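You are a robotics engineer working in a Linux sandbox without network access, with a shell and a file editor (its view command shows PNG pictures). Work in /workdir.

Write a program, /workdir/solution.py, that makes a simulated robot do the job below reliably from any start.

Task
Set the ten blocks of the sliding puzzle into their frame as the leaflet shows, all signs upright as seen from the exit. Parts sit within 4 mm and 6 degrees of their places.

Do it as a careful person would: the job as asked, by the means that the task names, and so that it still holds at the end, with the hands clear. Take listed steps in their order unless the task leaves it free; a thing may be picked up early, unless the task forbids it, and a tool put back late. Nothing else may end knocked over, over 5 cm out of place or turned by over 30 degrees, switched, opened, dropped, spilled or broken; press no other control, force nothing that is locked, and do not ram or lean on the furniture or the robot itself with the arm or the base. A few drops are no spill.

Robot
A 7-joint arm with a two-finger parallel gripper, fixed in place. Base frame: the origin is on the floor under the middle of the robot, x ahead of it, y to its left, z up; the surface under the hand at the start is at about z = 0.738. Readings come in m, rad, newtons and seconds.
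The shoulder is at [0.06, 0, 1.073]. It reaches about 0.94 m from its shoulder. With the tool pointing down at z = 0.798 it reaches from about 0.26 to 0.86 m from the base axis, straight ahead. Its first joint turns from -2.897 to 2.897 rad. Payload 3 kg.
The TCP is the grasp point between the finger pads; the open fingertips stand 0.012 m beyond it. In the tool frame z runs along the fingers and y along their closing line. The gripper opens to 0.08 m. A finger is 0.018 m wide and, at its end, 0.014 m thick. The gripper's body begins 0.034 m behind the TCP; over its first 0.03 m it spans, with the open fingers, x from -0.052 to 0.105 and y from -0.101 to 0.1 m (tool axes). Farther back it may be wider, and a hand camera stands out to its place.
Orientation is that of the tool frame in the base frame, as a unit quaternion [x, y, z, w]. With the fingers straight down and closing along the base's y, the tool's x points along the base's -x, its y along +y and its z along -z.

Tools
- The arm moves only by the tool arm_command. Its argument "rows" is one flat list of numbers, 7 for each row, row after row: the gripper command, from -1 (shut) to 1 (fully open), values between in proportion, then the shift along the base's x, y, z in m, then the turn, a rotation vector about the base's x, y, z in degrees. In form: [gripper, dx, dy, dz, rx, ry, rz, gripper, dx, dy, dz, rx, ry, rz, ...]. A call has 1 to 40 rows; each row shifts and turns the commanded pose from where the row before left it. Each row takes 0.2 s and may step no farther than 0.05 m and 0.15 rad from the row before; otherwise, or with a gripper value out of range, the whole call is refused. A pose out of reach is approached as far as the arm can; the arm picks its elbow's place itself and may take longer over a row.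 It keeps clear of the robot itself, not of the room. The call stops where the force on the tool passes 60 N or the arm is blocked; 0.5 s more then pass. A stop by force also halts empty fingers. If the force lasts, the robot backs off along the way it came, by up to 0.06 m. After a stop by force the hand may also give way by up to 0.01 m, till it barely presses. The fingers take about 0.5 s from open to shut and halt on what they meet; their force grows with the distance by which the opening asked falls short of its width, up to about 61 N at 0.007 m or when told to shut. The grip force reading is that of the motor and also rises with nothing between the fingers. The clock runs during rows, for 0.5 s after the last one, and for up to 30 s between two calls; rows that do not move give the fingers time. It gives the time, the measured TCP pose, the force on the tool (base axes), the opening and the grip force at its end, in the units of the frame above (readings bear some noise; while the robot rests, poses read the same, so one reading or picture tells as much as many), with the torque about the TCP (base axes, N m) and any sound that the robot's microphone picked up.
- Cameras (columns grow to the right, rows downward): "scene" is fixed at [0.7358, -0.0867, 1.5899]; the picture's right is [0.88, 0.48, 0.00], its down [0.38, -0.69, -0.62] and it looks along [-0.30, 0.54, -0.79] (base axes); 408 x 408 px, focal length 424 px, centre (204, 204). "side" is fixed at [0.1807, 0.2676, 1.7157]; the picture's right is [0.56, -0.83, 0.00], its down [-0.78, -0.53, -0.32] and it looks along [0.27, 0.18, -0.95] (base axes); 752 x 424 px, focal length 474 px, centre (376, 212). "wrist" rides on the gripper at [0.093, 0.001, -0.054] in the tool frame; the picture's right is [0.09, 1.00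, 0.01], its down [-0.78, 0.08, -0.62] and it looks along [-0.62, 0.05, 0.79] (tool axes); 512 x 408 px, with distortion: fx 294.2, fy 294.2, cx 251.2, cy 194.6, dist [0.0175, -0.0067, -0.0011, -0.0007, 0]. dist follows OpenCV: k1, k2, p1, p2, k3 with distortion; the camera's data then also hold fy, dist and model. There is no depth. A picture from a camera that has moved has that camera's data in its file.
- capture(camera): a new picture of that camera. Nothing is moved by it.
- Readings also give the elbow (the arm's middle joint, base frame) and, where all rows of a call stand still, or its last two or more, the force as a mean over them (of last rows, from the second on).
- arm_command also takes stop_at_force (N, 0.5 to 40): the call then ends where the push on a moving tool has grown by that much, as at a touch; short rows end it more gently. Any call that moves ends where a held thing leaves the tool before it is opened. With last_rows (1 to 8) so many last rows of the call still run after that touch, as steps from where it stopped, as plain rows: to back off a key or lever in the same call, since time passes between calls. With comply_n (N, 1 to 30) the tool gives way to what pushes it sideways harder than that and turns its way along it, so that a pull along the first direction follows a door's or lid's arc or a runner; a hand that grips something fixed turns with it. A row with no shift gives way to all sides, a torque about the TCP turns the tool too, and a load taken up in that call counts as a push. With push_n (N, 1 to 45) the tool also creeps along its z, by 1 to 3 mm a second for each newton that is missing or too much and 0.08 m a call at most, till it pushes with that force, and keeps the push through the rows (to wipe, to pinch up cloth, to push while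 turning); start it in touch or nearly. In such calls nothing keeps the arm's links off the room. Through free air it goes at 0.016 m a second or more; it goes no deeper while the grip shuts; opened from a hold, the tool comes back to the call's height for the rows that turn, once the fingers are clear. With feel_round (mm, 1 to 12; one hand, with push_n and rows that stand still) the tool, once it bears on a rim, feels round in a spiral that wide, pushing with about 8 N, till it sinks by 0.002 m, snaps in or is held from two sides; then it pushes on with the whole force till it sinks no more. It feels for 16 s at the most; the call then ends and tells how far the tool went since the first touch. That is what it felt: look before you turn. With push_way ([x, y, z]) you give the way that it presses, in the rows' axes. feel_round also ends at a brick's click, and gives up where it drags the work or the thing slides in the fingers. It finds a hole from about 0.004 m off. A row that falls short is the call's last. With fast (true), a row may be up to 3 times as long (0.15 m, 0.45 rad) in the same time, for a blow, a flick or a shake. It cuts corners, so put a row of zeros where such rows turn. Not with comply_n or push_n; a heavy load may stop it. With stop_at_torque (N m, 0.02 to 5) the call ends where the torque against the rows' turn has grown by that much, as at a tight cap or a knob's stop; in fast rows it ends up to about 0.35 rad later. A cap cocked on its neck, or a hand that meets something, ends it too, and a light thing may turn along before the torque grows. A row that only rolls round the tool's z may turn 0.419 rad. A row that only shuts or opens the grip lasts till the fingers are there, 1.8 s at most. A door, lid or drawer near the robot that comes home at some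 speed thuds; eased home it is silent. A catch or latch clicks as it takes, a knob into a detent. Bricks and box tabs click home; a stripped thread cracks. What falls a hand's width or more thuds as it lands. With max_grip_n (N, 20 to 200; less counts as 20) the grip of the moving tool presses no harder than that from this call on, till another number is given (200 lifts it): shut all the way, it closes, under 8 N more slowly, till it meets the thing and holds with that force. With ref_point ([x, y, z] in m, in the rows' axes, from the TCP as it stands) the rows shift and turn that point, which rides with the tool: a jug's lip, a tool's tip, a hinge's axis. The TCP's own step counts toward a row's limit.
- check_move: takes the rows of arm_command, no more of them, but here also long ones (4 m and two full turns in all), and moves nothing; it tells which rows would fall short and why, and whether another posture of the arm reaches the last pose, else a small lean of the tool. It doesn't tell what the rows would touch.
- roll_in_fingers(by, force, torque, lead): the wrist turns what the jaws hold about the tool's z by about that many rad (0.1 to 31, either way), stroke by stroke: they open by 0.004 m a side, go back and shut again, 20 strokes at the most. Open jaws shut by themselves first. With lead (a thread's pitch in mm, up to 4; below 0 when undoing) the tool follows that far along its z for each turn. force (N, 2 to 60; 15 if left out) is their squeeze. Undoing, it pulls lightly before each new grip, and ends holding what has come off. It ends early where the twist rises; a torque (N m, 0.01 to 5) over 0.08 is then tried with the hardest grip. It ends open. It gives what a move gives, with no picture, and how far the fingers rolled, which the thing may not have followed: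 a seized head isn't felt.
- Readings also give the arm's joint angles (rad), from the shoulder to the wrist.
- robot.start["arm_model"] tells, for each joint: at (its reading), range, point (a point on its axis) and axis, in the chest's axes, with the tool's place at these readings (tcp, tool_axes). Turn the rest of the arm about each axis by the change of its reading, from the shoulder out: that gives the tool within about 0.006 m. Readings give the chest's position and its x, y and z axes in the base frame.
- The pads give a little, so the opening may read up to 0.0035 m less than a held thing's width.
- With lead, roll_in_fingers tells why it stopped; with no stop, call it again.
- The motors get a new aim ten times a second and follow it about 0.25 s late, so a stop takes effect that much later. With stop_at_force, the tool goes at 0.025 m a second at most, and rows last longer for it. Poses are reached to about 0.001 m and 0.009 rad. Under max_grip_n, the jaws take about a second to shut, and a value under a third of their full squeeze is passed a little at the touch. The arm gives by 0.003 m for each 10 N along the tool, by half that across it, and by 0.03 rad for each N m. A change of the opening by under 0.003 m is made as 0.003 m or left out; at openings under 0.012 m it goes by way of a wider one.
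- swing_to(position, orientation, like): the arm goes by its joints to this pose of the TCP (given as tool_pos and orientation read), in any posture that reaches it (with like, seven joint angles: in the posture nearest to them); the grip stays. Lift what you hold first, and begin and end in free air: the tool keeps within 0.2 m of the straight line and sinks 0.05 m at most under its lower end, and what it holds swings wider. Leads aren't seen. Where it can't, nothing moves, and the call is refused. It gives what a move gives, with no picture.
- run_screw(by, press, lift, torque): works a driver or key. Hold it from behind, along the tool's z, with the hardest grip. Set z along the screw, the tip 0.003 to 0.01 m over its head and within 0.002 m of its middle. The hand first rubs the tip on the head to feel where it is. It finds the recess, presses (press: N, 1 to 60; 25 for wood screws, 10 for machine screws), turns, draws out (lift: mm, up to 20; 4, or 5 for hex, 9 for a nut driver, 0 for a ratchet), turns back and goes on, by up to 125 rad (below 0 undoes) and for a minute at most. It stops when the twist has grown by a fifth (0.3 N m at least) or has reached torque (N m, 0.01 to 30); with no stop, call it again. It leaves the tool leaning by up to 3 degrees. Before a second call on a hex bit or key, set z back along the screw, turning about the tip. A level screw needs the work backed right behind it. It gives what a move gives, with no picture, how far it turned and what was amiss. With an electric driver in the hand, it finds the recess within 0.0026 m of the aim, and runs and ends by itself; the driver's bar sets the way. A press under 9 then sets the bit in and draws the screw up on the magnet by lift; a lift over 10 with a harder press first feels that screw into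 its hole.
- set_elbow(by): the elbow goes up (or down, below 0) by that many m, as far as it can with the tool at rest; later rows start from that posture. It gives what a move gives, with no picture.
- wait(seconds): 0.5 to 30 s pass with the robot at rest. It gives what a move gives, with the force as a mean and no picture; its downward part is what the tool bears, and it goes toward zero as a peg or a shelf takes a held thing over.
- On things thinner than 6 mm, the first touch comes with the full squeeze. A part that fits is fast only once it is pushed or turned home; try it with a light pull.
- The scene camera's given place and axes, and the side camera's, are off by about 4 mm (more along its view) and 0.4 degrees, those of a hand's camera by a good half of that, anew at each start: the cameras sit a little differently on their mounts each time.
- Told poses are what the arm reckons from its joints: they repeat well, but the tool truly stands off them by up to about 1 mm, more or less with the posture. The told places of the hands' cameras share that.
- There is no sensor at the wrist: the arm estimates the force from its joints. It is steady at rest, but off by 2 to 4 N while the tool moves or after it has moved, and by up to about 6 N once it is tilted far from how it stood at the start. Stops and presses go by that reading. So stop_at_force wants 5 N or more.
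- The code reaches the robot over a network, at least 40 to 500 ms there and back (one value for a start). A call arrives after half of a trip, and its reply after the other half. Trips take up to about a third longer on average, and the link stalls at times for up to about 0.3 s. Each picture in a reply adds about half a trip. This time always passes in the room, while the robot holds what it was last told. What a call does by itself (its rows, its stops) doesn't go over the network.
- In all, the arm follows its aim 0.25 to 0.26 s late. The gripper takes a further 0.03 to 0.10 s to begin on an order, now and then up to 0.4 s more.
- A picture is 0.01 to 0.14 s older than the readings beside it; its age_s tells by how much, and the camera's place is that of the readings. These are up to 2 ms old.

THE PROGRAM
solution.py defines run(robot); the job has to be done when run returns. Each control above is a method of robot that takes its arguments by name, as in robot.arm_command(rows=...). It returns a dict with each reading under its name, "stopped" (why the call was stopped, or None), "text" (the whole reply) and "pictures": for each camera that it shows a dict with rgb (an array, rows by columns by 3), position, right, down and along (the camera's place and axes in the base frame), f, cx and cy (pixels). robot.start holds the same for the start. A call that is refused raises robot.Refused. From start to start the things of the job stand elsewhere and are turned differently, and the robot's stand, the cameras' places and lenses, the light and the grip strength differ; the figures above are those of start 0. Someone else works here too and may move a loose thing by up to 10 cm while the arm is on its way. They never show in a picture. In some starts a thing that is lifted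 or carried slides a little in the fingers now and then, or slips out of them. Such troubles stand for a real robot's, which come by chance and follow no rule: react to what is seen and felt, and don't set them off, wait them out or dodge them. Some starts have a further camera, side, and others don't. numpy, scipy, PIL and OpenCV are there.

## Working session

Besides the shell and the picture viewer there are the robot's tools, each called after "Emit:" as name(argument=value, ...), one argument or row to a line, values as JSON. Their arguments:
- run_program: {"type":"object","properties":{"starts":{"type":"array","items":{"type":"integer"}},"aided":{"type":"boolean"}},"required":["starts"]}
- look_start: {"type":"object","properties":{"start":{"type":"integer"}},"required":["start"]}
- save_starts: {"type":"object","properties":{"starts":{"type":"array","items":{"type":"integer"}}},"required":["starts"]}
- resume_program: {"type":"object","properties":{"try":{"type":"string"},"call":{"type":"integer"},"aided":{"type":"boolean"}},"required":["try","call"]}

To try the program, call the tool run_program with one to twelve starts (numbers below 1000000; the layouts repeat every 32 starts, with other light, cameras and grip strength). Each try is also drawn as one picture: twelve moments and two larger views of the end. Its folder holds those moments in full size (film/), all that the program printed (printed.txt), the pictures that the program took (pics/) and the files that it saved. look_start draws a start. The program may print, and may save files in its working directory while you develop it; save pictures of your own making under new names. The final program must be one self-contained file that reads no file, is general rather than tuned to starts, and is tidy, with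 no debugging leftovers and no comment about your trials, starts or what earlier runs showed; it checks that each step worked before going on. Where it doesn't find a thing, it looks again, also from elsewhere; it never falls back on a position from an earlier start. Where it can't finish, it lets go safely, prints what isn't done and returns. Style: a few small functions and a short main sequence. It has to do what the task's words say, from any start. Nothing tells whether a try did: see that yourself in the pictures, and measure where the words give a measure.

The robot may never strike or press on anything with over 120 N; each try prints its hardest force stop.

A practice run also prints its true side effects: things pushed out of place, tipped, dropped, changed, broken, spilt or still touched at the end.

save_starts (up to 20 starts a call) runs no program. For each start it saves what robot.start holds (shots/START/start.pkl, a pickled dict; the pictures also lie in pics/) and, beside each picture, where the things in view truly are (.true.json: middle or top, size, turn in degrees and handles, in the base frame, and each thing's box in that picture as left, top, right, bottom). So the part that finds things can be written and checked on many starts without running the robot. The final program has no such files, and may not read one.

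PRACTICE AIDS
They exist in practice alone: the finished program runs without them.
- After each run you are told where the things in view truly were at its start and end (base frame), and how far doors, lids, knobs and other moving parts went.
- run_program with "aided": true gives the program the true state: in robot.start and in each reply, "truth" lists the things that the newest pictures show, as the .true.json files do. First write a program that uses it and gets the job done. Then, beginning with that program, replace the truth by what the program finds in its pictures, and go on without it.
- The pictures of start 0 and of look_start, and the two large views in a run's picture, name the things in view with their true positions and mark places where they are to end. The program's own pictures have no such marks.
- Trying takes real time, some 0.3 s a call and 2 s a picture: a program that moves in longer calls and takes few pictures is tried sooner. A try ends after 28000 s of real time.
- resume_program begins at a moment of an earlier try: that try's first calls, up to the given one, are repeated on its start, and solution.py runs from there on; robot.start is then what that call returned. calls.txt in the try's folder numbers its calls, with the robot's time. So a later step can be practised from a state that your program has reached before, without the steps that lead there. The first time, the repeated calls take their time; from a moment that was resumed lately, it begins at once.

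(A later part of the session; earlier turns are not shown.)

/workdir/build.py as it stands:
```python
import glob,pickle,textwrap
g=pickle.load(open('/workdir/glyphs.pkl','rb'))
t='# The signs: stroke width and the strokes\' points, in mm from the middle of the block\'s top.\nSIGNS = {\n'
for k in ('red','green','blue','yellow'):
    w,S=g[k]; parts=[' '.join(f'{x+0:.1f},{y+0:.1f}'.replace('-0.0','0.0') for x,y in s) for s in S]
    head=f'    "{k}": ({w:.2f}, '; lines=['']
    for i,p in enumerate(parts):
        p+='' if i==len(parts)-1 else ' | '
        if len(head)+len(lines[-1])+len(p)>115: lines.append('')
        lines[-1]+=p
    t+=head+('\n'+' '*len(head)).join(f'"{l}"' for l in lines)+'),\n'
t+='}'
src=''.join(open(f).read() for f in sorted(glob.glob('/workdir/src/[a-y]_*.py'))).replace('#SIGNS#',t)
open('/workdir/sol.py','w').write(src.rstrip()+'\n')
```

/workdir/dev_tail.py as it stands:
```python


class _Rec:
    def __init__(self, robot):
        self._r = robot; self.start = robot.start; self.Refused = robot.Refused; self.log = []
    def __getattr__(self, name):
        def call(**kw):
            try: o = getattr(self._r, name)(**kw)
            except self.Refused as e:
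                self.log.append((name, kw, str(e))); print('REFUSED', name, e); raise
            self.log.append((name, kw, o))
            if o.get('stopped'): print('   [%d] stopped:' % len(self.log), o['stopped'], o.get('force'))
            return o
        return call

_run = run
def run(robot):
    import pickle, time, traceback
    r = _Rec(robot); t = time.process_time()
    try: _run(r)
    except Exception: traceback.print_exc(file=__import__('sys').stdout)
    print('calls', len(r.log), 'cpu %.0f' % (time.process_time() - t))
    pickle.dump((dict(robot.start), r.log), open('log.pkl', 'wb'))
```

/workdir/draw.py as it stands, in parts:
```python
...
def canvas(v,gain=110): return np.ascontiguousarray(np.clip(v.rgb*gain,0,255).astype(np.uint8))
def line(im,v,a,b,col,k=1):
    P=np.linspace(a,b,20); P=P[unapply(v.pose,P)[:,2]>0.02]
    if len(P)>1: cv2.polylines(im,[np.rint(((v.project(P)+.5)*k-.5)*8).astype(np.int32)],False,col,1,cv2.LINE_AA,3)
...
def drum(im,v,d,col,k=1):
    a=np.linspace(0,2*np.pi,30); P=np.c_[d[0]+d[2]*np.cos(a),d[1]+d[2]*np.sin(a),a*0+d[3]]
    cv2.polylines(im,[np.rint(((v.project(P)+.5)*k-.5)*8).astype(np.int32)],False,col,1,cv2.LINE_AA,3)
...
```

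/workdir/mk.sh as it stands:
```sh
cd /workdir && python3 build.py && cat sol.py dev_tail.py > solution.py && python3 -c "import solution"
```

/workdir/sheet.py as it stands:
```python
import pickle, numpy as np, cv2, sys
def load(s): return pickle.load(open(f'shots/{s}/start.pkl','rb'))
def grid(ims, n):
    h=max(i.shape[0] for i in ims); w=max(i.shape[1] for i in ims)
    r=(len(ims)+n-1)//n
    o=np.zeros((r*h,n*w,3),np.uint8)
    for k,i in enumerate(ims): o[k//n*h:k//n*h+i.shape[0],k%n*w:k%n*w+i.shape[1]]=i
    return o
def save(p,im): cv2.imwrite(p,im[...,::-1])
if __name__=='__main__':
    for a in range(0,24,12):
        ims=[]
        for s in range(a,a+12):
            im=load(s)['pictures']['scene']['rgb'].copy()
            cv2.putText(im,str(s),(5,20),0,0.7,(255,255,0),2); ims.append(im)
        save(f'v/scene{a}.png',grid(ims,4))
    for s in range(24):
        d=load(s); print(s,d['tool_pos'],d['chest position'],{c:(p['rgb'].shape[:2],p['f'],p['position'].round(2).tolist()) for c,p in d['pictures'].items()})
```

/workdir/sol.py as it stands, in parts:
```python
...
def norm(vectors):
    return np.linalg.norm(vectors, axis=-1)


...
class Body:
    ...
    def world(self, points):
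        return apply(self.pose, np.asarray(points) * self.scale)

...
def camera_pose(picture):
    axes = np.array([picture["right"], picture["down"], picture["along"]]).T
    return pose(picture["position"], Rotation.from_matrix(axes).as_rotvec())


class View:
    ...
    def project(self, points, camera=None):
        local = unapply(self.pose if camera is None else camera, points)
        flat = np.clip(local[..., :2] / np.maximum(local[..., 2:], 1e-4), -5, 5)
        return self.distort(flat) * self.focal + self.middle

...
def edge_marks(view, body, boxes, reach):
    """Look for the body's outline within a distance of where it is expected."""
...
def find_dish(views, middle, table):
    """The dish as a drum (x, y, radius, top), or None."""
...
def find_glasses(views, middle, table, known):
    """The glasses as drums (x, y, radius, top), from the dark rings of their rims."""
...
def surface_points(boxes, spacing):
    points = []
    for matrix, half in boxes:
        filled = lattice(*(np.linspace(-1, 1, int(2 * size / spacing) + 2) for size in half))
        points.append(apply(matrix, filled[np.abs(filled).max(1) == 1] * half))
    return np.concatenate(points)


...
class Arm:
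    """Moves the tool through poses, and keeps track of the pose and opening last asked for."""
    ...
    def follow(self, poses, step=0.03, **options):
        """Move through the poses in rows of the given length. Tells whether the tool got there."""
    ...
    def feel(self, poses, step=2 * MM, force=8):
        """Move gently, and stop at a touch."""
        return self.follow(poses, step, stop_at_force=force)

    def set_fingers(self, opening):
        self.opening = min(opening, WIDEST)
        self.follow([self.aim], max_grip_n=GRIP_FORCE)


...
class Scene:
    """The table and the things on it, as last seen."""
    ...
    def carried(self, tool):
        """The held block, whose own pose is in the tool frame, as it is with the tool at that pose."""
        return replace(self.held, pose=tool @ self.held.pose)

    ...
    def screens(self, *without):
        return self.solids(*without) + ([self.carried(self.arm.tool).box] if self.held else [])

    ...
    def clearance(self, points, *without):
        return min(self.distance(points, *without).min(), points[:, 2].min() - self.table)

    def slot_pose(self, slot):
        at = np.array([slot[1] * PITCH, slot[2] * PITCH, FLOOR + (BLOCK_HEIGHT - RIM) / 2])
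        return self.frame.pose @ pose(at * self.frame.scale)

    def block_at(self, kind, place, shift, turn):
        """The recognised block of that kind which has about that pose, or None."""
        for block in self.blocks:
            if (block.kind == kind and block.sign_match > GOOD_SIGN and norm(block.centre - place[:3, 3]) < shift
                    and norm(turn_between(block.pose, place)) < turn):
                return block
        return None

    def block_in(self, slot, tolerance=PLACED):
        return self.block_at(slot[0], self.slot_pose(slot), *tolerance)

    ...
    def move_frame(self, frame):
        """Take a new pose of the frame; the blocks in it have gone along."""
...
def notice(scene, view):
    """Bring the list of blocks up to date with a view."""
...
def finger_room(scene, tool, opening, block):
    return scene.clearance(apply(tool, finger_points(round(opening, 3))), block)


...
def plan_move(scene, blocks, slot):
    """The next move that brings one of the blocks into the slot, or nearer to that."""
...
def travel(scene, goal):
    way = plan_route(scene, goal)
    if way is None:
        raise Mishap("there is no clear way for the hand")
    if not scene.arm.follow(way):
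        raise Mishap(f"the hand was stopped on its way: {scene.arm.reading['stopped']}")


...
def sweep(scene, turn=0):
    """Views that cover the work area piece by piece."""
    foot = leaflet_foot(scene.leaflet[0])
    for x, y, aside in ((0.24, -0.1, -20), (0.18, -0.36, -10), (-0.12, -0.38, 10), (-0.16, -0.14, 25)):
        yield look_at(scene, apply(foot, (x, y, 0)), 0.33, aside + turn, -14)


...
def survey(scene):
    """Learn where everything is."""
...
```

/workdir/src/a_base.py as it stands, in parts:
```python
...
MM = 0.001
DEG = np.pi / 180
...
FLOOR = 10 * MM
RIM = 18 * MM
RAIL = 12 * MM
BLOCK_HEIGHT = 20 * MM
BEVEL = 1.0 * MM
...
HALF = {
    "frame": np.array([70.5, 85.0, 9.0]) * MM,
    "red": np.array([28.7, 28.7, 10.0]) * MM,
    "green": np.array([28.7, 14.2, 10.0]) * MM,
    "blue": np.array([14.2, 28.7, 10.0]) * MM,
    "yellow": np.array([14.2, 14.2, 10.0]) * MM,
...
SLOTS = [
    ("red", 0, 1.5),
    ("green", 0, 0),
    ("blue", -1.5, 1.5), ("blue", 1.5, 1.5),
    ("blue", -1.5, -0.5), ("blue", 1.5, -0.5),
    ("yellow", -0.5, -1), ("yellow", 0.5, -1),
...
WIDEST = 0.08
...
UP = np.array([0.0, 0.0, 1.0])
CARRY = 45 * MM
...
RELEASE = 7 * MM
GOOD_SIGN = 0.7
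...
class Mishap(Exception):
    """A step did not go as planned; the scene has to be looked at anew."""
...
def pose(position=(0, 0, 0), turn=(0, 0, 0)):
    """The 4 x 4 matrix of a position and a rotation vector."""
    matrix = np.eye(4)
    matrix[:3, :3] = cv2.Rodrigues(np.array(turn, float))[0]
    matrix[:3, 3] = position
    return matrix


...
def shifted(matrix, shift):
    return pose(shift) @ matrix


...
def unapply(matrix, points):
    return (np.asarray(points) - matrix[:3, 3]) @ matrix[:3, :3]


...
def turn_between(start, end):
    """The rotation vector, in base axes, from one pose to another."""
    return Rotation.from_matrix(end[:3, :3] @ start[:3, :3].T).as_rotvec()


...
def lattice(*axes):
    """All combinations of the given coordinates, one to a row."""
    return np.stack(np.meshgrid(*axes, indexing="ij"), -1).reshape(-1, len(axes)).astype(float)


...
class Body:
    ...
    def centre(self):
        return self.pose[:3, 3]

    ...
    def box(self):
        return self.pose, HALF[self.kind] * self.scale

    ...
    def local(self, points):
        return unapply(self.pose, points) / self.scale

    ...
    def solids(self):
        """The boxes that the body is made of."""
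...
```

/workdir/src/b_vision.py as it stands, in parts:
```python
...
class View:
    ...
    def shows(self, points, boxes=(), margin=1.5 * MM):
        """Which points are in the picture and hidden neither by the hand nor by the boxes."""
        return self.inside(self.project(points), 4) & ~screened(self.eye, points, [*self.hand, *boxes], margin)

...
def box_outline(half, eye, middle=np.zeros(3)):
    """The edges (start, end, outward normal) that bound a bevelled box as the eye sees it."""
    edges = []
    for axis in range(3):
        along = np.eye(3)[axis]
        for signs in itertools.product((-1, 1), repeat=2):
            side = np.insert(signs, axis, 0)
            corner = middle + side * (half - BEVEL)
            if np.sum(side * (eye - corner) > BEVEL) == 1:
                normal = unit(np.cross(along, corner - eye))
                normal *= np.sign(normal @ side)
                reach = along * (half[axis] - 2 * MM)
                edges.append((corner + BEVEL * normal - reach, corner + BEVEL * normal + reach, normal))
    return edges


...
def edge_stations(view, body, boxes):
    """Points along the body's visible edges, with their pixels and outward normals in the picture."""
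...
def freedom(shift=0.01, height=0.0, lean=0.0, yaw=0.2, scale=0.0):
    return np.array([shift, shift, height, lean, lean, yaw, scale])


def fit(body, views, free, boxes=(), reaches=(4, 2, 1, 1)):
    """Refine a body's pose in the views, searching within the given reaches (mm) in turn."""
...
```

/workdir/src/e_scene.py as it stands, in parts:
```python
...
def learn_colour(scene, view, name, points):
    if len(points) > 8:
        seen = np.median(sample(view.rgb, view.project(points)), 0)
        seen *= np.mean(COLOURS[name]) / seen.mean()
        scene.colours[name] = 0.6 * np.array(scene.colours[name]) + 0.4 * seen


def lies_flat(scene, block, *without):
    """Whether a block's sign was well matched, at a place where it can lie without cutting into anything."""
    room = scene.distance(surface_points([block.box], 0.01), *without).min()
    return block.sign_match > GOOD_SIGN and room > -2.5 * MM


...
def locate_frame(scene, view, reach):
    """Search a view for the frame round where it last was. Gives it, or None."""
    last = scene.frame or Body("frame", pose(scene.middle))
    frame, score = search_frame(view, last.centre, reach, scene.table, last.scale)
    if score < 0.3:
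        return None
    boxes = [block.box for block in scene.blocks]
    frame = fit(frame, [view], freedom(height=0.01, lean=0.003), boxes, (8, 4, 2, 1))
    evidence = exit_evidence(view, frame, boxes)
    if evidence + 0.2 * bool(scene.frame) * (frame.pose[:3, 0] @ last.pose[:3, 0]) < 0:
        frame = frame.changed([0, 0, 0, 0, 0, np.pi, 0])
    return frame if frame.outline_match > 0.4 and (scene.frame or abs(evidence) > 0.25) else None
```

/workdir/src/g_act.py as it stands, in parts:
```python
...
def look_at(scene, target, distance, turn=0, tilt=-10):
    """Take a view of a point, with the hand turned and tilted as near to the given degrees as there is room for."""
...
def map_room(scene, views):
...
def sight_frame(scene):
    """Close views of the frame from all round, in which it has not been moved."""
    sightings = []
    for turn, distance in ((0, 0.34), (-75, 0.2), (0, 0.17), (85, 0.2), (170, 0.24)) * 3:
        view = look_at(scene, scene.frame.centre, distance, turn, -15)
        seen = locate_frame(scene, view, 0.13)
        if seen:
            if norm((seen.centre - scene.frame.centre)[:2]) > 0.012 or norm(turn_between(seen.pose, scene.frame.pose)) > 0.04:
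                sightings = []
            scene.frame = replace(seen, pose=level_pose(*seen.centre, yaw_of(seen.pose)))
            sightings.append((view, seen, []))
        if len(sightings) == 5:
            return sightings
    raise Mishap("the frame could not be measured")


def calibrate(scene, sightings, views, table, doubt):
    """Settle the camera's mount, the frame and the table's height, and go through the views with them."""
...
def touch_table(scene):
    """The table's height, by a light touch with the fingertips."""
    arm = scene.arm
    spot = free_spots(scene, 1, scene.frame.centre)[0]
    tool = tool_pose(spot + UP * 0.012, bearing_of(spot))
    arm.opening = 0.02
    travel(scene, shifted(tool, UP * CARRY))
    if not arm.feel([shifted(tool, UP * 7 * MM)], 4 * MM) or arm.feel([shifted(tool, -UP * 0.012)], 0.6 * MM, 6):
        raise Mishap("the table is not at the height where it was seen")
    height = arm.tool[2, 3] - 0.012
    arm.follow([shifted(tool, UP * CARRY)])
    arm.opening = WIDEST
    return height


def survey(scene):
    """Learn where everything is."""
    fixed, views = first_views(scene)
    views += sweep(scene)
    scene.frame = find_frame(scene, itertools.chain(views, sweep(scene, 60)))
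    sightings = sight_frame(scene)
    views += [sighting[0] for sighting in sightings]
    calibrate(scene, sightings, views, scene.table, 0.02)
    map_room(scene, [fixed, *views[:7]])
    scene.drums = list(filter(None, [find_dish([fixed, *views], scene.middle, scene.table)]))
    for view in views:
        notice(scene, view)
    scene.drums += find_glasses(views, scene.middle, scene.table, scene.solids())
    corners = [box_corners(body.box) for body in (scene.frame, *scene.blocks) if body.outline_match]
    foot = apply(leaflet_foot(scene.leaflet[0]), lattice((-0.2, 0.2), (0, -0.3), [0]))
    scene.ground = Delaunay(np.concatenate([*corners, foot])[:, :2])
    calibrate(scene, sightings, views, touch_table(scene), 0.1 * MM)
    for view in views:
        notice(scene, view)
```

```bash
cd /workdir && cat > src/h_main.py <<'EOF'


# ---------------------------------------------------------------- handling the blocks

def observe(scene, view=None):
    """Bring the frame and the blocks up to date with a view. Tells whether the frame was measured well in it."""
    view = view or scene.view()
    frame = fit(scene.frame, [view], freedom(3 * MM, yaw=0.02), scene.screens(scene.frame))
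    in_sight = len(edge_stations(view, scene.frame, scene.screens(scene.frame))[0]) > 50
    measured = in_sight and frame.outline_match > 0.45 and frame.spread < 0.4 * MM
    if measured:
        scene.move_frame(frame)
    elif in_sight and frame.outline_match < 0.35:
        raise Mishap("the frame is not where it was")
    notice(scene, view)
    return measured


def rise(scene):
    """Lift the hand straight up to where it, and what it holds, is above everything flat."""
    arm = scene.arm
    height = scene.table + BLOCK_HEIGHT + CARRY + 5 * MM - arm.aim[2, 3]
    if height > 0:
        arm.follow([shifted(arm.aim, UP * height)], 0.012)


def check_hold(scene):
    width = np.abs(scene.held.pose[1, :3]) @ scene.held.box[1] * 2
    if not 0.5 * width < scene.arm.width or "left the tool" in (scene.arm.reading["stopped"] or ""):
        kind, scene.held = scene.held.kind, None
        raise Mishap(f"the {kind} block is not in the fingers")


def pick(scene, move):
    """Look at the block once more from just above, then take it and lift it."""
    arm, grip = scene.arm, move.grip
    arm.opening = WIDEST
    travel(scene, shifted(move.block.pose @ grip.pose, UP * CARRY))
    expected = move.block.pose
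    notice(scene, scene.view())
    block = scene.block_at(move.block.kind, expected, 6 * MM, 8 * DEG)
    if block is None or finger_room(scene, block.pose @ grip.pose, grip.opening, block) < 0:
        raise Mishap(f"things round the {move.block.kind} block are not as they were")
    tool = block.pose @ grip.pose
    arm.opening = grip.opening
    if not arm.feel([shifted(tool, UP * 0.025), tool], 4 * MM):
        raise Mishap(f"the fingers met something at the {block.kind} block")
    arm.set_fingers(0)
    scene.blocks.remove(block)
    print("width", block.kind, round(arm.width * 1000, 2), round(grip.width * 1000, 2), arm.reading["gripper_force"])  #DEV
    if abs(arm.width - grip.width) > 0.3 * grip.width:
        raise Mishap(f"the fingers missed the {block.kind} block")
    block = fit(block, [scene.view()], freedom(scale=0.02), scene.solids(), (3, 1.5, 1))
    scene.held = replace(block, pose=np.linalg.inv(arm.tool) @ block.pose)
    print("  in hand", (unapply(tool, block.centre) - np.linalg.inv(grip.pose)[:3, 3]).round(4) * 1000, round(block.scale / scene.frame.scale, 3), round(block.sign_match, 2), round(block.outline_match, 2))  #DEV
    arm.follow([shifted(tool, UP * CARRY)], 0.012)
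    check_hold(scene)


def carry(scene, goal):
    """Bring the held block over the goal and see how it sits in the fingers. Gives the view."""
    above = pose((*goal[:2, 3], scene.table + CARRY + BLOCK_HEIGHT / 2)) @ shifted(goal, -goal[:3, 3])
    try:
        travel(scene, above @ np.linalg.inv(scene.held.pose))
    finally:
        check_hold(scene)
    view = scene.view()
    block = fit(scene.carried(scene.arm.tool), [view], freedom(2 * MM, 1 * MM, 0.03, 0.03), (), (5, 3, 1.5, 1, 1))
    before = scene.held.pose  #DEV
    scene.held = replace(block, pose=np.linalg.inv(scene.arm.tool) @ block.pose)
    print("  slid", (scene.held.pose - before)[:3, 3].round(4) * 1000, (turn_between(before, scene.held.pose) / DEG).round(1), round(block.sign_match, 2), round(block.outline_match, 2))  #DEV
    return view


def let_go(scene):
    arm = scene.arm
    block = replace(scene.carried(arm.tool), scale=scene.frame.scale)
    arm.set_fingers(arm.width + RELEASE)
    scene.held = None
    rise(scene)
    return block


def way_in(scene, slot, drop):
    """Offsets from the slot, in the frame's axes, that lead a block in and shove its neighbours into line."""
    _, x, y = slot
    side, scale = np.sign(x), scene.frame.scale
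    over_blocks, over_rim = BLOCK_HEIGHT * scale + 3 * MM, (RIM - FLOOR) * scale + 3 * MM
    low = max(drop, 2 * MM)
    if abs(x) > 1:
        back = 1.2 * MM if y < -1.5 else -3 * MM
        way = [(3 * MM * side, -3 * MM, over_blocks), (3 * MM * side, -3 * MM, over_rim),
               (-1.2 * MM * side, back, over_rim), (-1.2 * MM * side, back, low)]
        home = 0.7 * MM * side
    else:
        outline = surface_points([(scene.slot_pose(slot) @ pose((0, -3 * MM, 5 * MM)), scene.held.box[1])], 0.005)
        across = max(np.arange(-2.5, 2.6, 0.1) * MM, key=lambda across: min(
            scene.clearance(outline + across * scene.frame.pose[:3, 0]), 3 * MM) - 0.01 * abs(across))
        way = [(across, -3 * MM, over_blocks), (across, -3 * MM, low)]
        home = 1.1 * MM * side
    return [*way, (home, 0.5 * MM, low), (home, 0.5 * MM, max(drop, 0.3 * MM))]


def insert(scene, move):
    """Set the held block into its slot."""
    arm = scene.arm
    view = carry(scene, scene.slot_pose(move.slot))
    before = scene.frame  #DEV
    measured = observe(scene, view)
    print("  frame", measured, before.local(scene.frame.centre).round(4) * 1000, (turn_between(before.pose, scene.frame.pose) / DEG).round(1)[2], round(scene.frame.outline_match, 2), round(scene.frame.spread * 1000, 2))  #DEV
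    place, grip = scene.slot_pose(move.slot), np.linalg.inv(scene.held.pose)
    lag = np.linalg.inv(arm.tool) @ arm.aim
    way = [place @ pose(offset) @ grip @ lag for offset in way_in(scene, move.slot, move.grip.drop)]
    if not arm.feel(way):
        check_hold(scene)
        raise Mishap(f"the {scene.held.kind} block met something on its way in")
    print("  lag", lag[:3, 3].round(4) * 1000, (np.linalg.inv(arm.tool) @ arm.aim)[:3, 3].round(4) * 1000, arm.reading["force"])  #DEV
    scene.blocks.append(replace(let_go(scene), pose=place))
    arm.set_fingers(WIDEST)
    observe(scene)
    print("  placed", [(unapply(scene.slot_pose(s), b.centre)[:2] * 1000).round(1).tolist() for s in SLOTS for b in [scene.block_in(s, (0.01, 0.5))] if b])  #DEV


def set_aside(scene, goal):
    """Set the held block down on the table."""
    carry(scene, goal)
    scene.arm.feel([shifted(goal @ np.linalg.inv(scene.held.pose), UP * 0.3 * MM)], 4 * MM)
    scene.blocks.append(replace(let_go(scene), pose=goal))
    scene.arm.set_fingers(WIDEST)
    notice(scene, scene.view())


def loose_blocks(scene, kind):
    placed = [scene.block_in(slot) for slot in SLOTS]
    return [block for block in scene.blocks if block.kind == kind and block not in placed and block.sign_match > GOOD_SIGN]


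def work_on(scene, slot):
    """Make one move towards filling a slot."""
    if not loose_blocks(scene, slot[0]):
        for view in sweep(scene):
            observe(scene, view)
            if loose_blocks(scene, slot[0]):
                break
        else:
            raise Mishap(f"no loose {slot[0]} block was found")
    move = plan_move(scene, loose_blocks(scene, slot[0]), slot)
    print(len(scene.arm.robot.log), slot, "direct" if move.slot else "ASIDE", "cost %.1f tilt %.0f drop %.1f" % (move.cost, -np.degrees(np.arcsin(move.grip.pose[2, 0])), move.grip.drop * 1000), move.block.centre.round(3))  #DEV
    pick(scene, move)
    if move.slot:
        insert(scene, move)
    else:
        set_aside(scene, move.goal)


def run(robot):
    scene = Scene(Arm(robot))
    survey(scene)
    print(round(scene.table, 4), round(scene.frame.scale, 4), [(b.kind[0], round(float(b.sign_match), 2)) for b in scene.blocks], np.round([d[-1] for d in scene.drums], 2))  #DEV
    mishaps = 0
    for _ in range(30):
        slot = next((slot for slot in SLOTS if not scene.block_in(slot)), None)
        if slot is None:
            break
        try:
            work_on(scene, slot)
        except Mishap as mishap:
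            print("MISHAP", len(scene.arm.robot.log), mishap)
            mishaps += 1
            if scene.held or mishaps > 4:
                break
            rise(scene)
            scene.arm.set_fingers(WIDEST)
            notice(scene, scene.view())
EOF
cat > replay.py <<'EOF'
import pickle,sys,glob,numpy as np
class End(BaseException): pass
def path(name): return sorted(glob.glob(f'/workdir/runs/{name}/log.pkl' if '_' in str(name) else f'/workdir/runs/*_start{name}/log.pkl'))[-1]
class Replay:
    """Feeds logged replies back; check_move is answered from the log where it lines up."""
    class Refused(Exception): pass
    def __init__(self,name,upto=None):
        self.start,self.all=pickle.load(open(path(name),'rb')); self.log=[]; self.upto=upto or len(self.all)
    def __getattr__(self,name):
        def call(**kw):
            while True:
                if len(self.log)>=self.upto: raise End
                n,k,o=self.all[len(self.log)]
                if n==name: break
                if name=='check_move': return {}
                if n!='check_move': print('replay diverged at',len(self.log),n,name); raise End
                self.log.append((n,k,o))
            self.log.append((n,k,o))
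            if isinstance(o,str): raise self.Refused(o)
            return o
        return call
def scene_at(name,upto=None,quiet=True):
    import sol,io,contextlib
    S=[]; init=sol.Scene.__init__
    def hook(self,arm): init(self,arm); S.append(self)
    sol.Scene.__init__=hook; r=Replay(name,upto)
    try:
        with contextlib.redirect_stdout(io.StringIO() if quiet else sys.stdout): sol.run(r)
    except End: pass
    sol.Scene.__init__=init
    return S[0],r
if __name__=='__main__': scene_at(sys.argv[1],int(sys.argv[2]) if len(sys.argv)>2 else None,False)
EOF
sh mk.sh
```

```text
(no output)
```

Emit:
run_program(
  starts=[13],
  aided=true,
)

```text
start 13: the program ran to its end; ended at 127 s after 83 calls; force stops 0; side effects: puzzle block is still touched; picture: runs/011_start13/film.png
truly, at the start (base frame, m): puzzle frame middle [0.498, 0.454, 0.74], turned -51.0 degrees; big red block middle [0.269, 0.602, 0.741], turned 141.0 degrees; wide green block middle [0.52, 0.269, 0.741], turned -150.0 degrees; long blue block middle [0.457, 0.707, 0.741], turned -54.0 degrees; long blue block middle [0.377, 0.513, 0.741], turned 45.0 degrees; long blue block middle [0.773, 0.364, 0.741], turned -61.0 degrees; long blue block middle [0.601, 0.592, 0.741], turned 145.0 degrees; small yellow block middle [0.668, 0.355, 0.741], turned -86.0 degrees; small yellow block middle [0.524, 0.612, 0.741], turned 76.0 degrees; small yellow block middle [0.432, 0.314, 0.741], turned -45.0 degrees; small yellow block middle [0.692, 0.281, 0.741], turned -59.0 degrees; room door lever middle [-0.162, 0.469, 1.011], turned to -0.0 degrees (shut 0.0, open 40.0)
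truly, at the end (base frame, m): puzzle frame middle [0.498, 0.454, 0.74], turned -51.0 degrees; big red block middle [0.529, 0.48, 0.766], turned -51.0 degrees; wide green block middle [0.498, 0.455, 0.75], turned -50.0 degrees; long blue block middle [0.457, 0.707, 0.741], turned -54.0 degrees; long blue block middle [0.377, 0.513, 0.741], turned 45.0 degrees; long blue block middle [0.773, 0.364, 0.741], turned -61.0 degrees; long blue block middle [0.601, 0.592, 0.741], turned 145.0 degrees; small yellow block middle [0.668, 0.355, 0.741], turned -86.0 degrees; small yellow block middle [0.524, 0.612, 0.741], turned 76.0 degrees; small yellow block middle [0.432, 0.314, 0.741], turned -45.0 degrees; small yellow block middle [0.692, 0.281, 0.741], turned -59.0 degrees; leaflet middle [0.747, 0.644, 0.858], turned -48.0 degrees; small tea glass middle [0.839, 0.329, 0.758], turned -50.0 degrees; small tea glass middle [0.893, 0.285, 0.758], turned -50.0 degrees; drip dish middle [0.788, 0.158, 0.741], turned -73.0 degrees
truly, parts that move: room door lever turns from 0 (shut) to 40 (open) degrees: -0 at the start, -0 to -0 on the way, -0 at the end
   [41] stopped: stopped in row 13: the force on the tool changed by as much as was asked; the commanded pose now lies on the row's line, as far along as the tool got [3.1, -1.6, 2.5]
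0.7313 0.9836 [('r', 0.97), ('g', 0.96), ('b', 0.89), ('b', 0.91), ('b', 0.89), ('b', 0.89), ('y', 0.86), ('y', 0.9), ('y', 0.88), ('y', 0.92)] [0.75 0.79 0.72 0.67 0.66 0.4 ]
42 ('red', 0, 1.5) direct cost 0.0 tilt 0 drop 0.0 [0.272 0.603 0.741]
width red 56.4 56.46 21.9
  in hand [ 0.6  0.1 -0. ] 0.983 0.9 1.0
  slid [ 0.2 -0.2  5.2] [0.  0.1 0.3] 0.76 1.0
  frame True [1.8 0.5 0. ] 0.1 0.53 0.09
  lag [-1.4 -2.3  0.3] [-0.4 -1.4 -0.2] [2.2, -0.4, 1.5]
  placed [[1.6, -0.0]]
57 ('green', 0, 0) direct cost 0.0 tilt 0 drop 0.0 [0.519 0.27  0.741]
width green 56.4 56.46 22.5
  in hand [-0.2  1.5 -0. ] 0.986 0.81 0.73
  slid [0.3 0.3 0.3] [-0.7  0.9 -0.2] 0.91 1.0
  frame True [-1.3 -0.8  0. ] 0.1 0.72 0.07
  lag [ 1.   0.7 -0.2] [1.4 0.2 0.5] [1.7, -2.0, 0.9]
  placed [[3.2, 0.0], [-0.8, 1.0]]
72 ('red', 0, 1.5) direct cost -5.0 tilt 0 drop 0.0 [0.534 0.478 0.751]
width red 56.4 56.46 22.2
  in hand [ 0.5 -0.1 -0. ] 0.983 0.93 1.0
  slid [-0.  -0.3 -0.4] [-0.1  0.2  0. ] 0.93 0.98
  frame False [0. 0. 0.] 0.0 0.79 0.08
   [83] stopped: stopped in row 17: the force on the tool changed by as much as was asked; the commanded pose now lies on the row's line, as far along as the tool got [0.1, -1.6, -0.7]
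MISHAP 83 the red block met something on its way in
calls 83 cpu 24
```

```bash
cd /workdir && cat > t_lag.py <<'EOF'
import sys
from replay import *
from sol import *
np.set_printoptions(suppress=True,precision=1,linewidth=200)
r=Replay(sys.argv[1]); arm=Arm(r); aim=arm.aim.copy()
print([ (t['name'],t['size']) for t in r.start['truth']][:2])
for i,(n,k,o) in enumerate(r.all):
    if n=='arm_command':
        rows=np.reshape(k['rows'],(-1,7))
        for row in rows:
            aim[:3,:3]=pose(turn=row[4:]*DEG)[:3,:3]@aim[:3,:3]; aim[:3,3]+=row[1:4]
        arm.reading=o
        print('\n',i+1,len(rows),'%.0f %.0f'%(norm(rows[-1,1:4])*1000,norm(rows[-1,4:])),'t%.1f'%o['time_s'],(arm.tool-aim)[:3,3]*1000,turn_between(aim,arm.tool)/DEG,end=' ')
        if o['stopped']: aim=arm.tool
    if n=='capture' and k['camera']=='wrist':
        p=o['pictures']['wrist']; t=camera_pose(p)@np.linalg.inv(arm.camera)
        print('cap',(t-arm.tool)[:3,3]*1000,(turn_between(arm.tool,t)/DEG*10),p.get('age_s'),end='')
EOF
python3 t_lag.py 13
```

```text
Traceback (most recent call last):
  File "/workdir/t_lag.py", line 6, in <module>
    print([ (t['name'],t['size']) for t in r.start['truth']][:2])
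                       ~^^^^^^^^
KeyError: 'size'
```

```bash
cd /workdir && sed -i "s/t\['size'\]/t.get('size')/" t_lag.py; python3 t_lag.py 13
```

```text
[('puzzle frame', [0.14, 0.169, 0.018]), ('big red block', [0.057, 0.057, 0.02])]

 3 12 29 4 t4.3 [ 0.4  0.4 -0.6] [ 0.2  0.2 -0.2] cap [-0.1 -0.1 -0.1] [ 0.4 -0.3  0.5] 0.031
 6 7 0 6 t6.5 [-0.4  0.3  0.2] [ 0.1  0.2 -0. ] cap [-0.1 -0.2  0.2] [ 0.7 -0.1 -0.1] 0.046
 9 13 0 6 t9.8 [-0.6  0.4 -0.1] [ 0.2 -0.1  0.1] cap [-0.  -0.2 -0. ] [-0.6  0.1 -0.2] 0.023
 12 10 30 0 t15.6 [-0.7  1.  -0.2] [0.1 0.1 0. ] cap [ 0.2 -0.5  0.1] [-0.8 -0.7  0.1] 0.027
 15 8 27 2 t18.0 [-0.8 -0.2 -0.2] [-0.1 -0.2 -0.3] cap [ 0.2 -0.1  0.4] [-0.7  0.9  0.4] 0.046
 18 11 29 5 t20.9 [-0.5  0.5  0.3] [ 0.2 -0.1 -0.1] cap [-0.4 -0.3  0.1] [-0.2 -0.3  1.7] 0.042
 21 7 28 2 t23.1 [-0.1  0.7  0.6] [-0.1  0.2  0.2] cap [ 0.1 -0.5  0.1] [ 0.5 -0.2 -1.2] 0.037
 24 7 17 5 t25.6 [-0.4  0.4  0.7] [-0.  -0.  -0.2] cap [-0.1 -0.1 -0.1] [0.2 0.9 0.7] 0.026
 27 13 11 6 t29.2 [-0.2  0.8  0.8] [ 0.  -0.  -0.2] cap [-0.3 -0.1 -0.3] [-1.   0.7  1.1] 0.046
 30 13 5 6 t32.7 [-1.   0.   0.2] [-0.2  0.2  0.4] cap [0.  0.2 0.7] [-0.1 -0.2 -0.2] 0.052
 33 14 4 6 t36.5 [-1.   1.3  1.2] [-0.3 -0.1  0.2] cap [-0.  -0.1  0.2] [ 1.1  1.  -0.4] 0.025
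 36 14 4 6 t40.4 [-0.   0.5  1. ] [-0.1 -0.  -0. ] cap [ 0.1 -0.1  0.3] [1.  1.2 2. ] 0.032
 39 26 7 6 t57.8 [-0.3 -1.1  0.9] [ 0.1  0.1 -0.2] 
 40 10 4 0 t60.4 [ 0.3 -0.7  1.6] [ 0.1  0.1 -0.1] 
 41 32 1 0 t63.5 [ 0.2 -1.  15.6] [ 0.2 -0.  -0.1] 
 42 2 21 0 t64.5 [-0.4 -0.7 -0.6] [ 0.1 -0.1  0. ] 
 44 14 12 6 t70.6 [-0.1  0.5 -1. ] [-0.2 -0.2  0.2] cap [-0.5  0.   0.4] [ 1.3  0.5 -0.4] 0.025
 46 13 4 0 t74.0 [-0.3  0.  -0.8] [-0.2 -0.2  0. ] 
 47 1 0 0 t75.5 [-0.1  0.1 -0.7] [-0.2 -0.2  0. ] cap [-0.   0.1  0.3] [1.8 0.4 0.1] 0.049
 49 4 11 0 t77.1 [-0.2  0.2 -0.5] [-0.2 -0.2  0. ] 
 51 31 9 6 t84.0 [0.9 2.5 0.3] [0.1 0.2 0.2] cap [-0.1 -0.1 -0.3] [-1.2  0.6  0.7] 0.026
 53 19 2 0 t88.7 [ 0.9  1.2 -0.2] [0.4 0.1 0.2] 
 54 1 0 0 t89.6 [ 0.8  1.3 -0.1] [0.4 0.1 0.2] 
 55 3 11 0 t90.8 [ 0.3  1.4 -0.7] [0.4 0.1 0.2] 
 56 1 0 0 t91.8 [ 0.4  1.5 -0.7] [0.4 0.1 0.2] cap [0.2 0.1 0.4] [-0.4  0.7  0.1] 0.033
 59 7 30 1 t94.7 [-0.3  0.9 -0.1] [ 0.4  0.2 -0.1] cap [ 0.2 -0.1  0. ] [-1.1  1.5  0.3] 0.035
 61 13 4 0 t98.0 [ 0.3  0.9 -0.6] [ 0.3  0.2 -0.1] 
 62 1 0 0 t99.5 [ 0.8  1.4 -0.7] [ 0.3  0.2 -0.1] cap [-0.1 -0.1  0.2] [-1.   1.3  0.3] 0.046
 64 4 11 0 t101.0 [ 0.2  1.  -0.8] [ 0.2  0.3 -0.1] 
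 66 16 12 6 t104.9 [ 1.2  0.1 -0.2] [ 0.   0.2 -0.2] cap [-0.3 -0.   0.1] [0.4 0.6 0.2] 0.031
 68 21 2 0 t110.1 [1.3 0.7 0.5] [-0.2  0.1 -0. ] 
 69 1 0 0 t111.0 [1.4 0.7 0.5] [-0.2  0.1 -0. ] 
 70 4 9 0 t112.4 [0.6 0.8 0. ] [-0.2  0.1 -0. ] 
 71 1 0 0 t113.4 [0.7 0.8 0. ] [-0.2  0.1 -0. ] cap [-0.2 -0.1  0.1] [-0.3 -0.5  0.6] 0.038
 74 2 22 1 t115.5 [ 0.9  0.6 -0.3] [-0.3  0.4 -0. ] cap [-0.2 -0.2  0.4] [ 0.1 -0.5  0.3] 0.043
 76 13 4 0 t119.0 [ 1.  -0.   0.7] [-0.2  0.2  0.1] 
 77 1 0 0 t120.5 [1.1 0.1 0.9] [-0.2  0.2  0.1] cap [-0.5  0.   0.1] [0.1 0.6 0.3] 0.044
 79 4 11 0 t122.1 [ 0.5 -0.1 -0.5] [-0.2  0.3  0.2] 
 81 1 9 1 t122.9 [1.2 0.7 0.5] [-0.  -0.   0.1] cap [-0.1 -0.1  0.3] [0.2 0.6 0.2] 0.043
 83 22 2 0 t127.2 [-1.2 -0.6 14.7] [-0.1  0.2  0.2] 
```

```bash
cd /workdir && cat > show.py <<'EOF'
"""show.py RUN call call ... : the wrist picture of each call with the scene as known just after it."""
import sys
from replay import *
from sheet import grid,save
import sol,draw,cv2
name=sys.argv[1]; want=[int(a) for a in sys.argv[2:]]; ims=[]; k=1.5 if len(want)<=4 else 1
last={}; view=sol.Scene.view
def hook(self):
    v=view(self); last['v']=(len(self.arm.robot.log),v,self); return v
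sol.Scene.view=hook
def flush():
    if 'v' in last:
        n,v,s=last.pop('v')
        if n in want:
            im=cv2.resize(draw.canvas(v,120),None,fx=k,fy=k,interpolation=cv2.INTER_CUBIC)
            if s.frame:
                for b in s.frame.solids()[1:]: draw.box(im,v,b,(0,255,255),k)
            for b in s.blocks: draw.box(im,v,b.box,(0,255,0) if b.sign_match>.7 else (255,0,255),k)
            if s.held: draw.box(im,v,s.carried(s.arm.tool).box,(255,255,0),k)
            for d in s.drums: draw.drum(im,v,d,(255,128,0),k)
            cv2.putText(im,str(n),(5,20),0,0.7,(255,255,0),2); ims.append(im)
ga=Replay.__getattr__
def g(self,n):
    f=ga(self,n)
    def c(**kw): flush(); return f(**kw)
    return c
Replay.__getattr__=g
scene_at(name,max(want)); flush(); save('v/a.png',grid(ims,2 if len(ims)<=4 else 3))
EOF
python3 show.py 13 49 52 67 72
```

```text
(no output)
```

```bash
cd /workdir && python3 show.py 13 48 52 67 72
```

```text
(no output)
```

View /workdir/v/a.png

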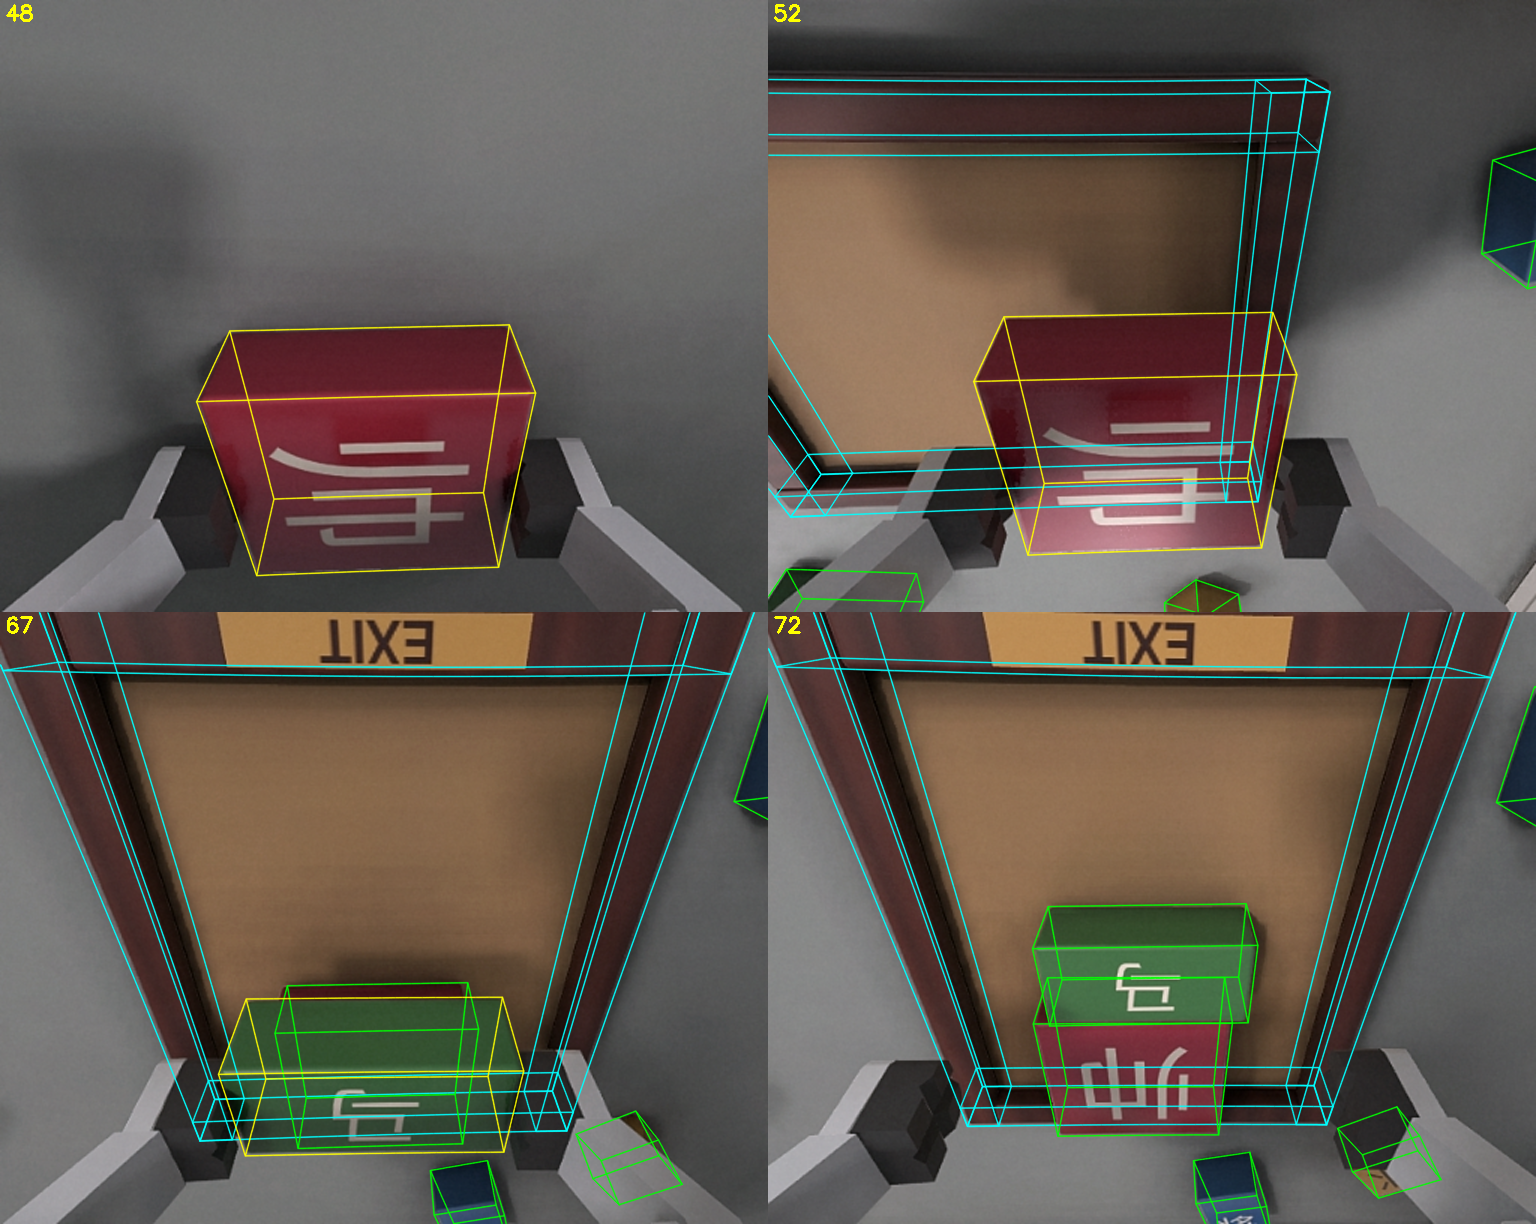

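```bash
cd /workdir && cat > t_marks.py <<'EOF'
import sys
from replay import *
from sheet import grid,save
import sol,draw,cv2
from sol import *
name=sys.argv[1]; ims=[]
for n in map(int,sys.argv[2:]):
    s,r=scene_at(name,n); r.log.pop(); v=s.view(); k=2
    im=cv2.resize(draw.canvas(v,170),None,fx=k,fy=k,interpolation=cv2.INTER_CUBIC)
    m=edge_marks(v,s.frame,s.screens(s.frame),3*MM)
    for p,q,w in zip(v.project(s.frame.world(m.points)),m.pixels,m.weights):
        cv2.circle(im,tuple(np.rint((p+.5)*k-.5).astype(int)),1,(0,255,255),-1); cv2.circle(im,tuple(np.rint((q+.5)*k-.5).astype(int)),1,(255,255,0) if w>.3 else (255,0,0),-1)
    ims.append(im)
save('v/a.png',grid(ims,2))
EOF
python3 t_marks.py 13 52 67
```

```text
(no output)
```

View /workdir/v/a.png

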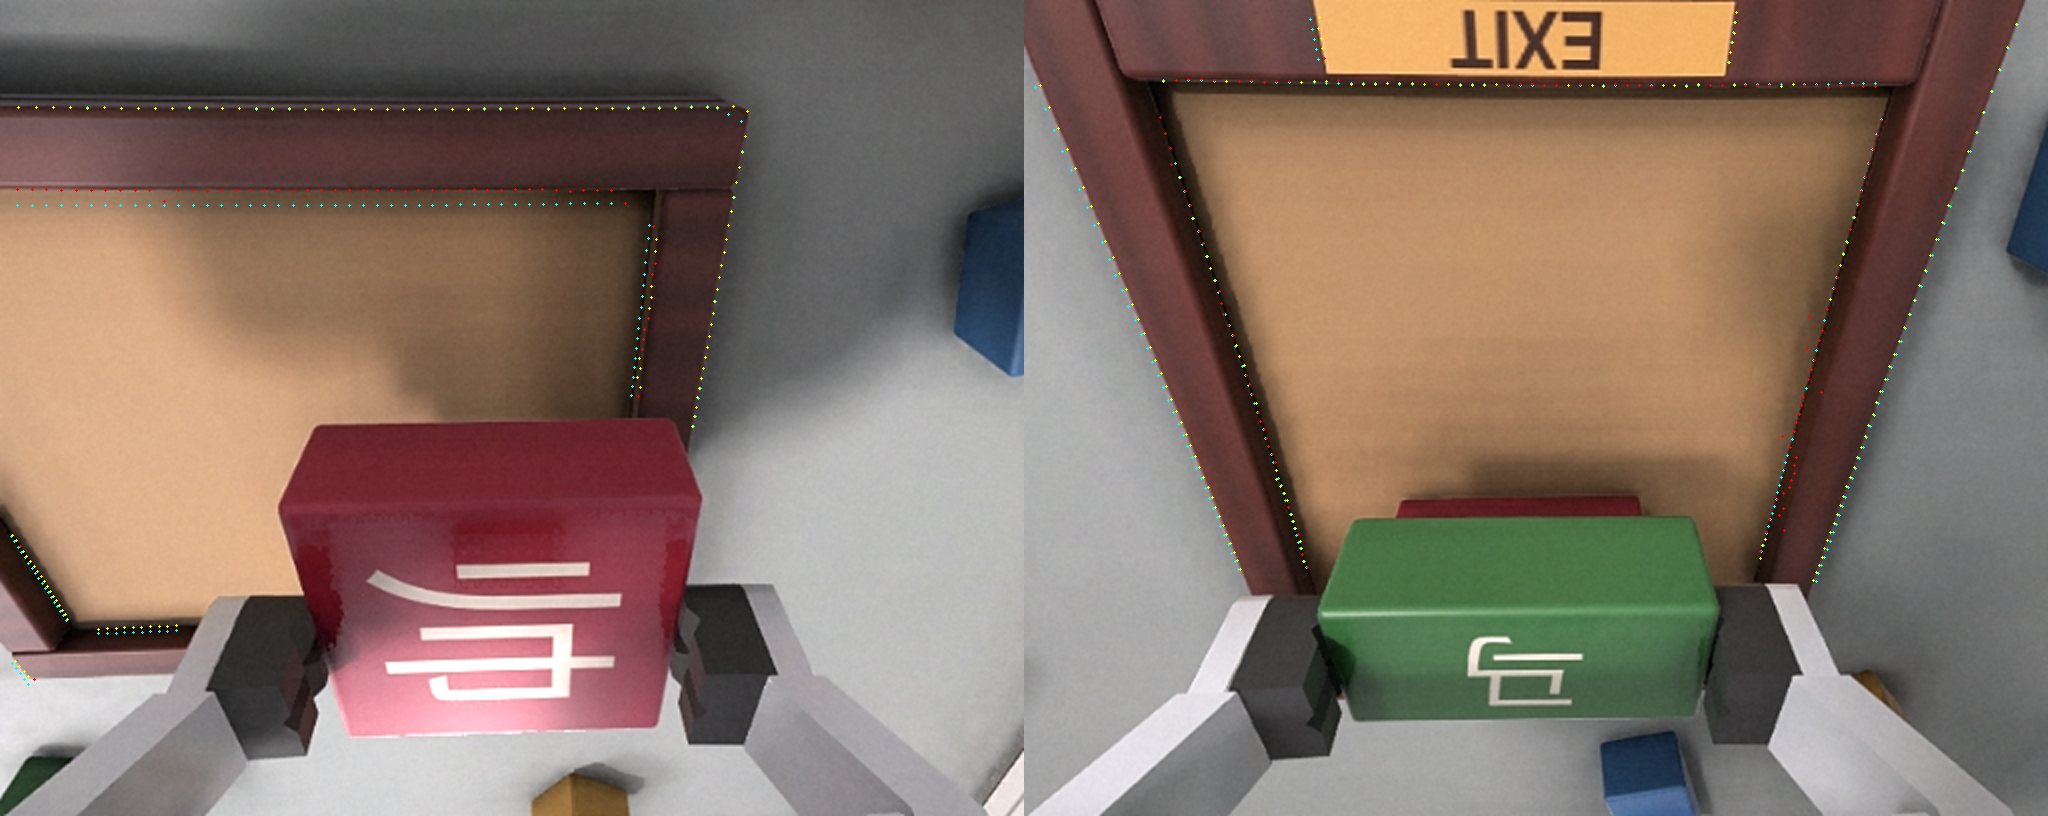

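```bash
cd /workdir && python3 - <<'EOF'
p='/workdir/src/b_vision.py'; s=open(p).read()
s=s.replace('''            if np.sum(side * (eye - corner) > BEVEL) == 1:
''','''            facing = side * (eye - corner) - BEVEL
            # A face that is seen at a grazing angle mirrors the room and loses its colour.
            if np.sum(facing > 0) == 1 and np.sort(facing)[2] > 0.2 * norm(np.cross(along, corner - eye)):
''')
open(p,'w').write(s)
p='/workdir/src/e_scene.py'; s=open(p).read()
s=s.replace('''    frame = fit(frame, [view], freedom(height=0.01, lean=0.003), boxes, (8, 4, 2, 1))
''','''    for reaches in ((8, 4), (3, 2, 1)):
        frame = fit(frame, [view], freedom(height=0.01, lean=0.003), boxes, reaches)
        if score > 0.5:
            learn_frame_colours(scene, view, frame, boxes)
''')
s=s.replace('''def lies_flat(''','''def learn_frame_colours(scene, view, frame, boxes):
    rail, along = HALF["frame"][0] - RAIL / 2, np.linspace(-0.05, 0.05, 20)
    for name, xs, z in (("frame", (-rail, rail), RIM), ("floor", (-0.03, 0, 0.03), FLOOR)):
        points = frame.world(lattice(xs, along, [z - RIM / 2]))
        learn_colour(scene, view, name, points[view.shows(points, boxes)])


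def lies_flat(''')
open(p,'w').write(s)
p='/workdir/src/g_act.py'; s=open(p).read()
s=s.replace('''    for turn, distance in ((0, 0.34), (-75, 0.2), (0, 0.17), (85, 0.2), (170, 0.24)) * 3:
        view = look_at(scene, scene.frame.centre, distance, turn, -15)''','''    for distance, turn, tilt in ((0.34, 0, -15), (0.17, -75, -10), (0.15, 0, 5), (0.15, 0, -25), (0.17, 85, -10), (0.2, 170, -15)) * 3:
        view = look_at(scene, scene.frame.centre, distance, turn, tilt)''').replace('len(sightings) == 5','len(sightings) == 6')
s=s.replace('''    sightings = sight_frame(scene)
    views += [sighting[0] for sighting in sightings]
    calibrate(scene, sightings, views, scene.table, 0.02)
    map_room(scene, [fixed, *views[:7]])
    scene.drums = list(filter(None, [find_dish([fixed, *views], scene.middle, scene.table)]))
    for view in views:
        notice(scene, view)
    scene.drums += find_glasses(views, scene.middle, scene.table, scene.solids())
''','''    scene.frame = fit(scene.frame, views, freedom(height=0.01, scale=0.05), (), (12, 8, 4, 2, 2))
    scene.table = scene.frame.world((0, 0, -RIM / 2))[2]
    print("rough", scene.table, scene.frame.scale, scene.frame.outline_match)  #DEV
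    map_room(scene, [fixed, *views])
    scene.drums = list(filter(None, [find_dish([fixed, *views], scene.middle, scene.table)]))
    for view in views:
        notice(scene, view)
    scene.drums += find_glasses(views, scene.middle, scene.table, scene.solids())
    sightings = sight_frame(scene)
    views += [sighting[0] for sighting in sightings]
''').replace("sightings.append((view, seen, []))","sightings.append((view, seen, scene.screens(scene.frame)))").replace("UP * 7 * MM)], 4 * MM)","UP * 0.01)], 4 * MM)")
open(p,'w').write(s)
EOF
sh mk.sh
```

```text
(no output)
```

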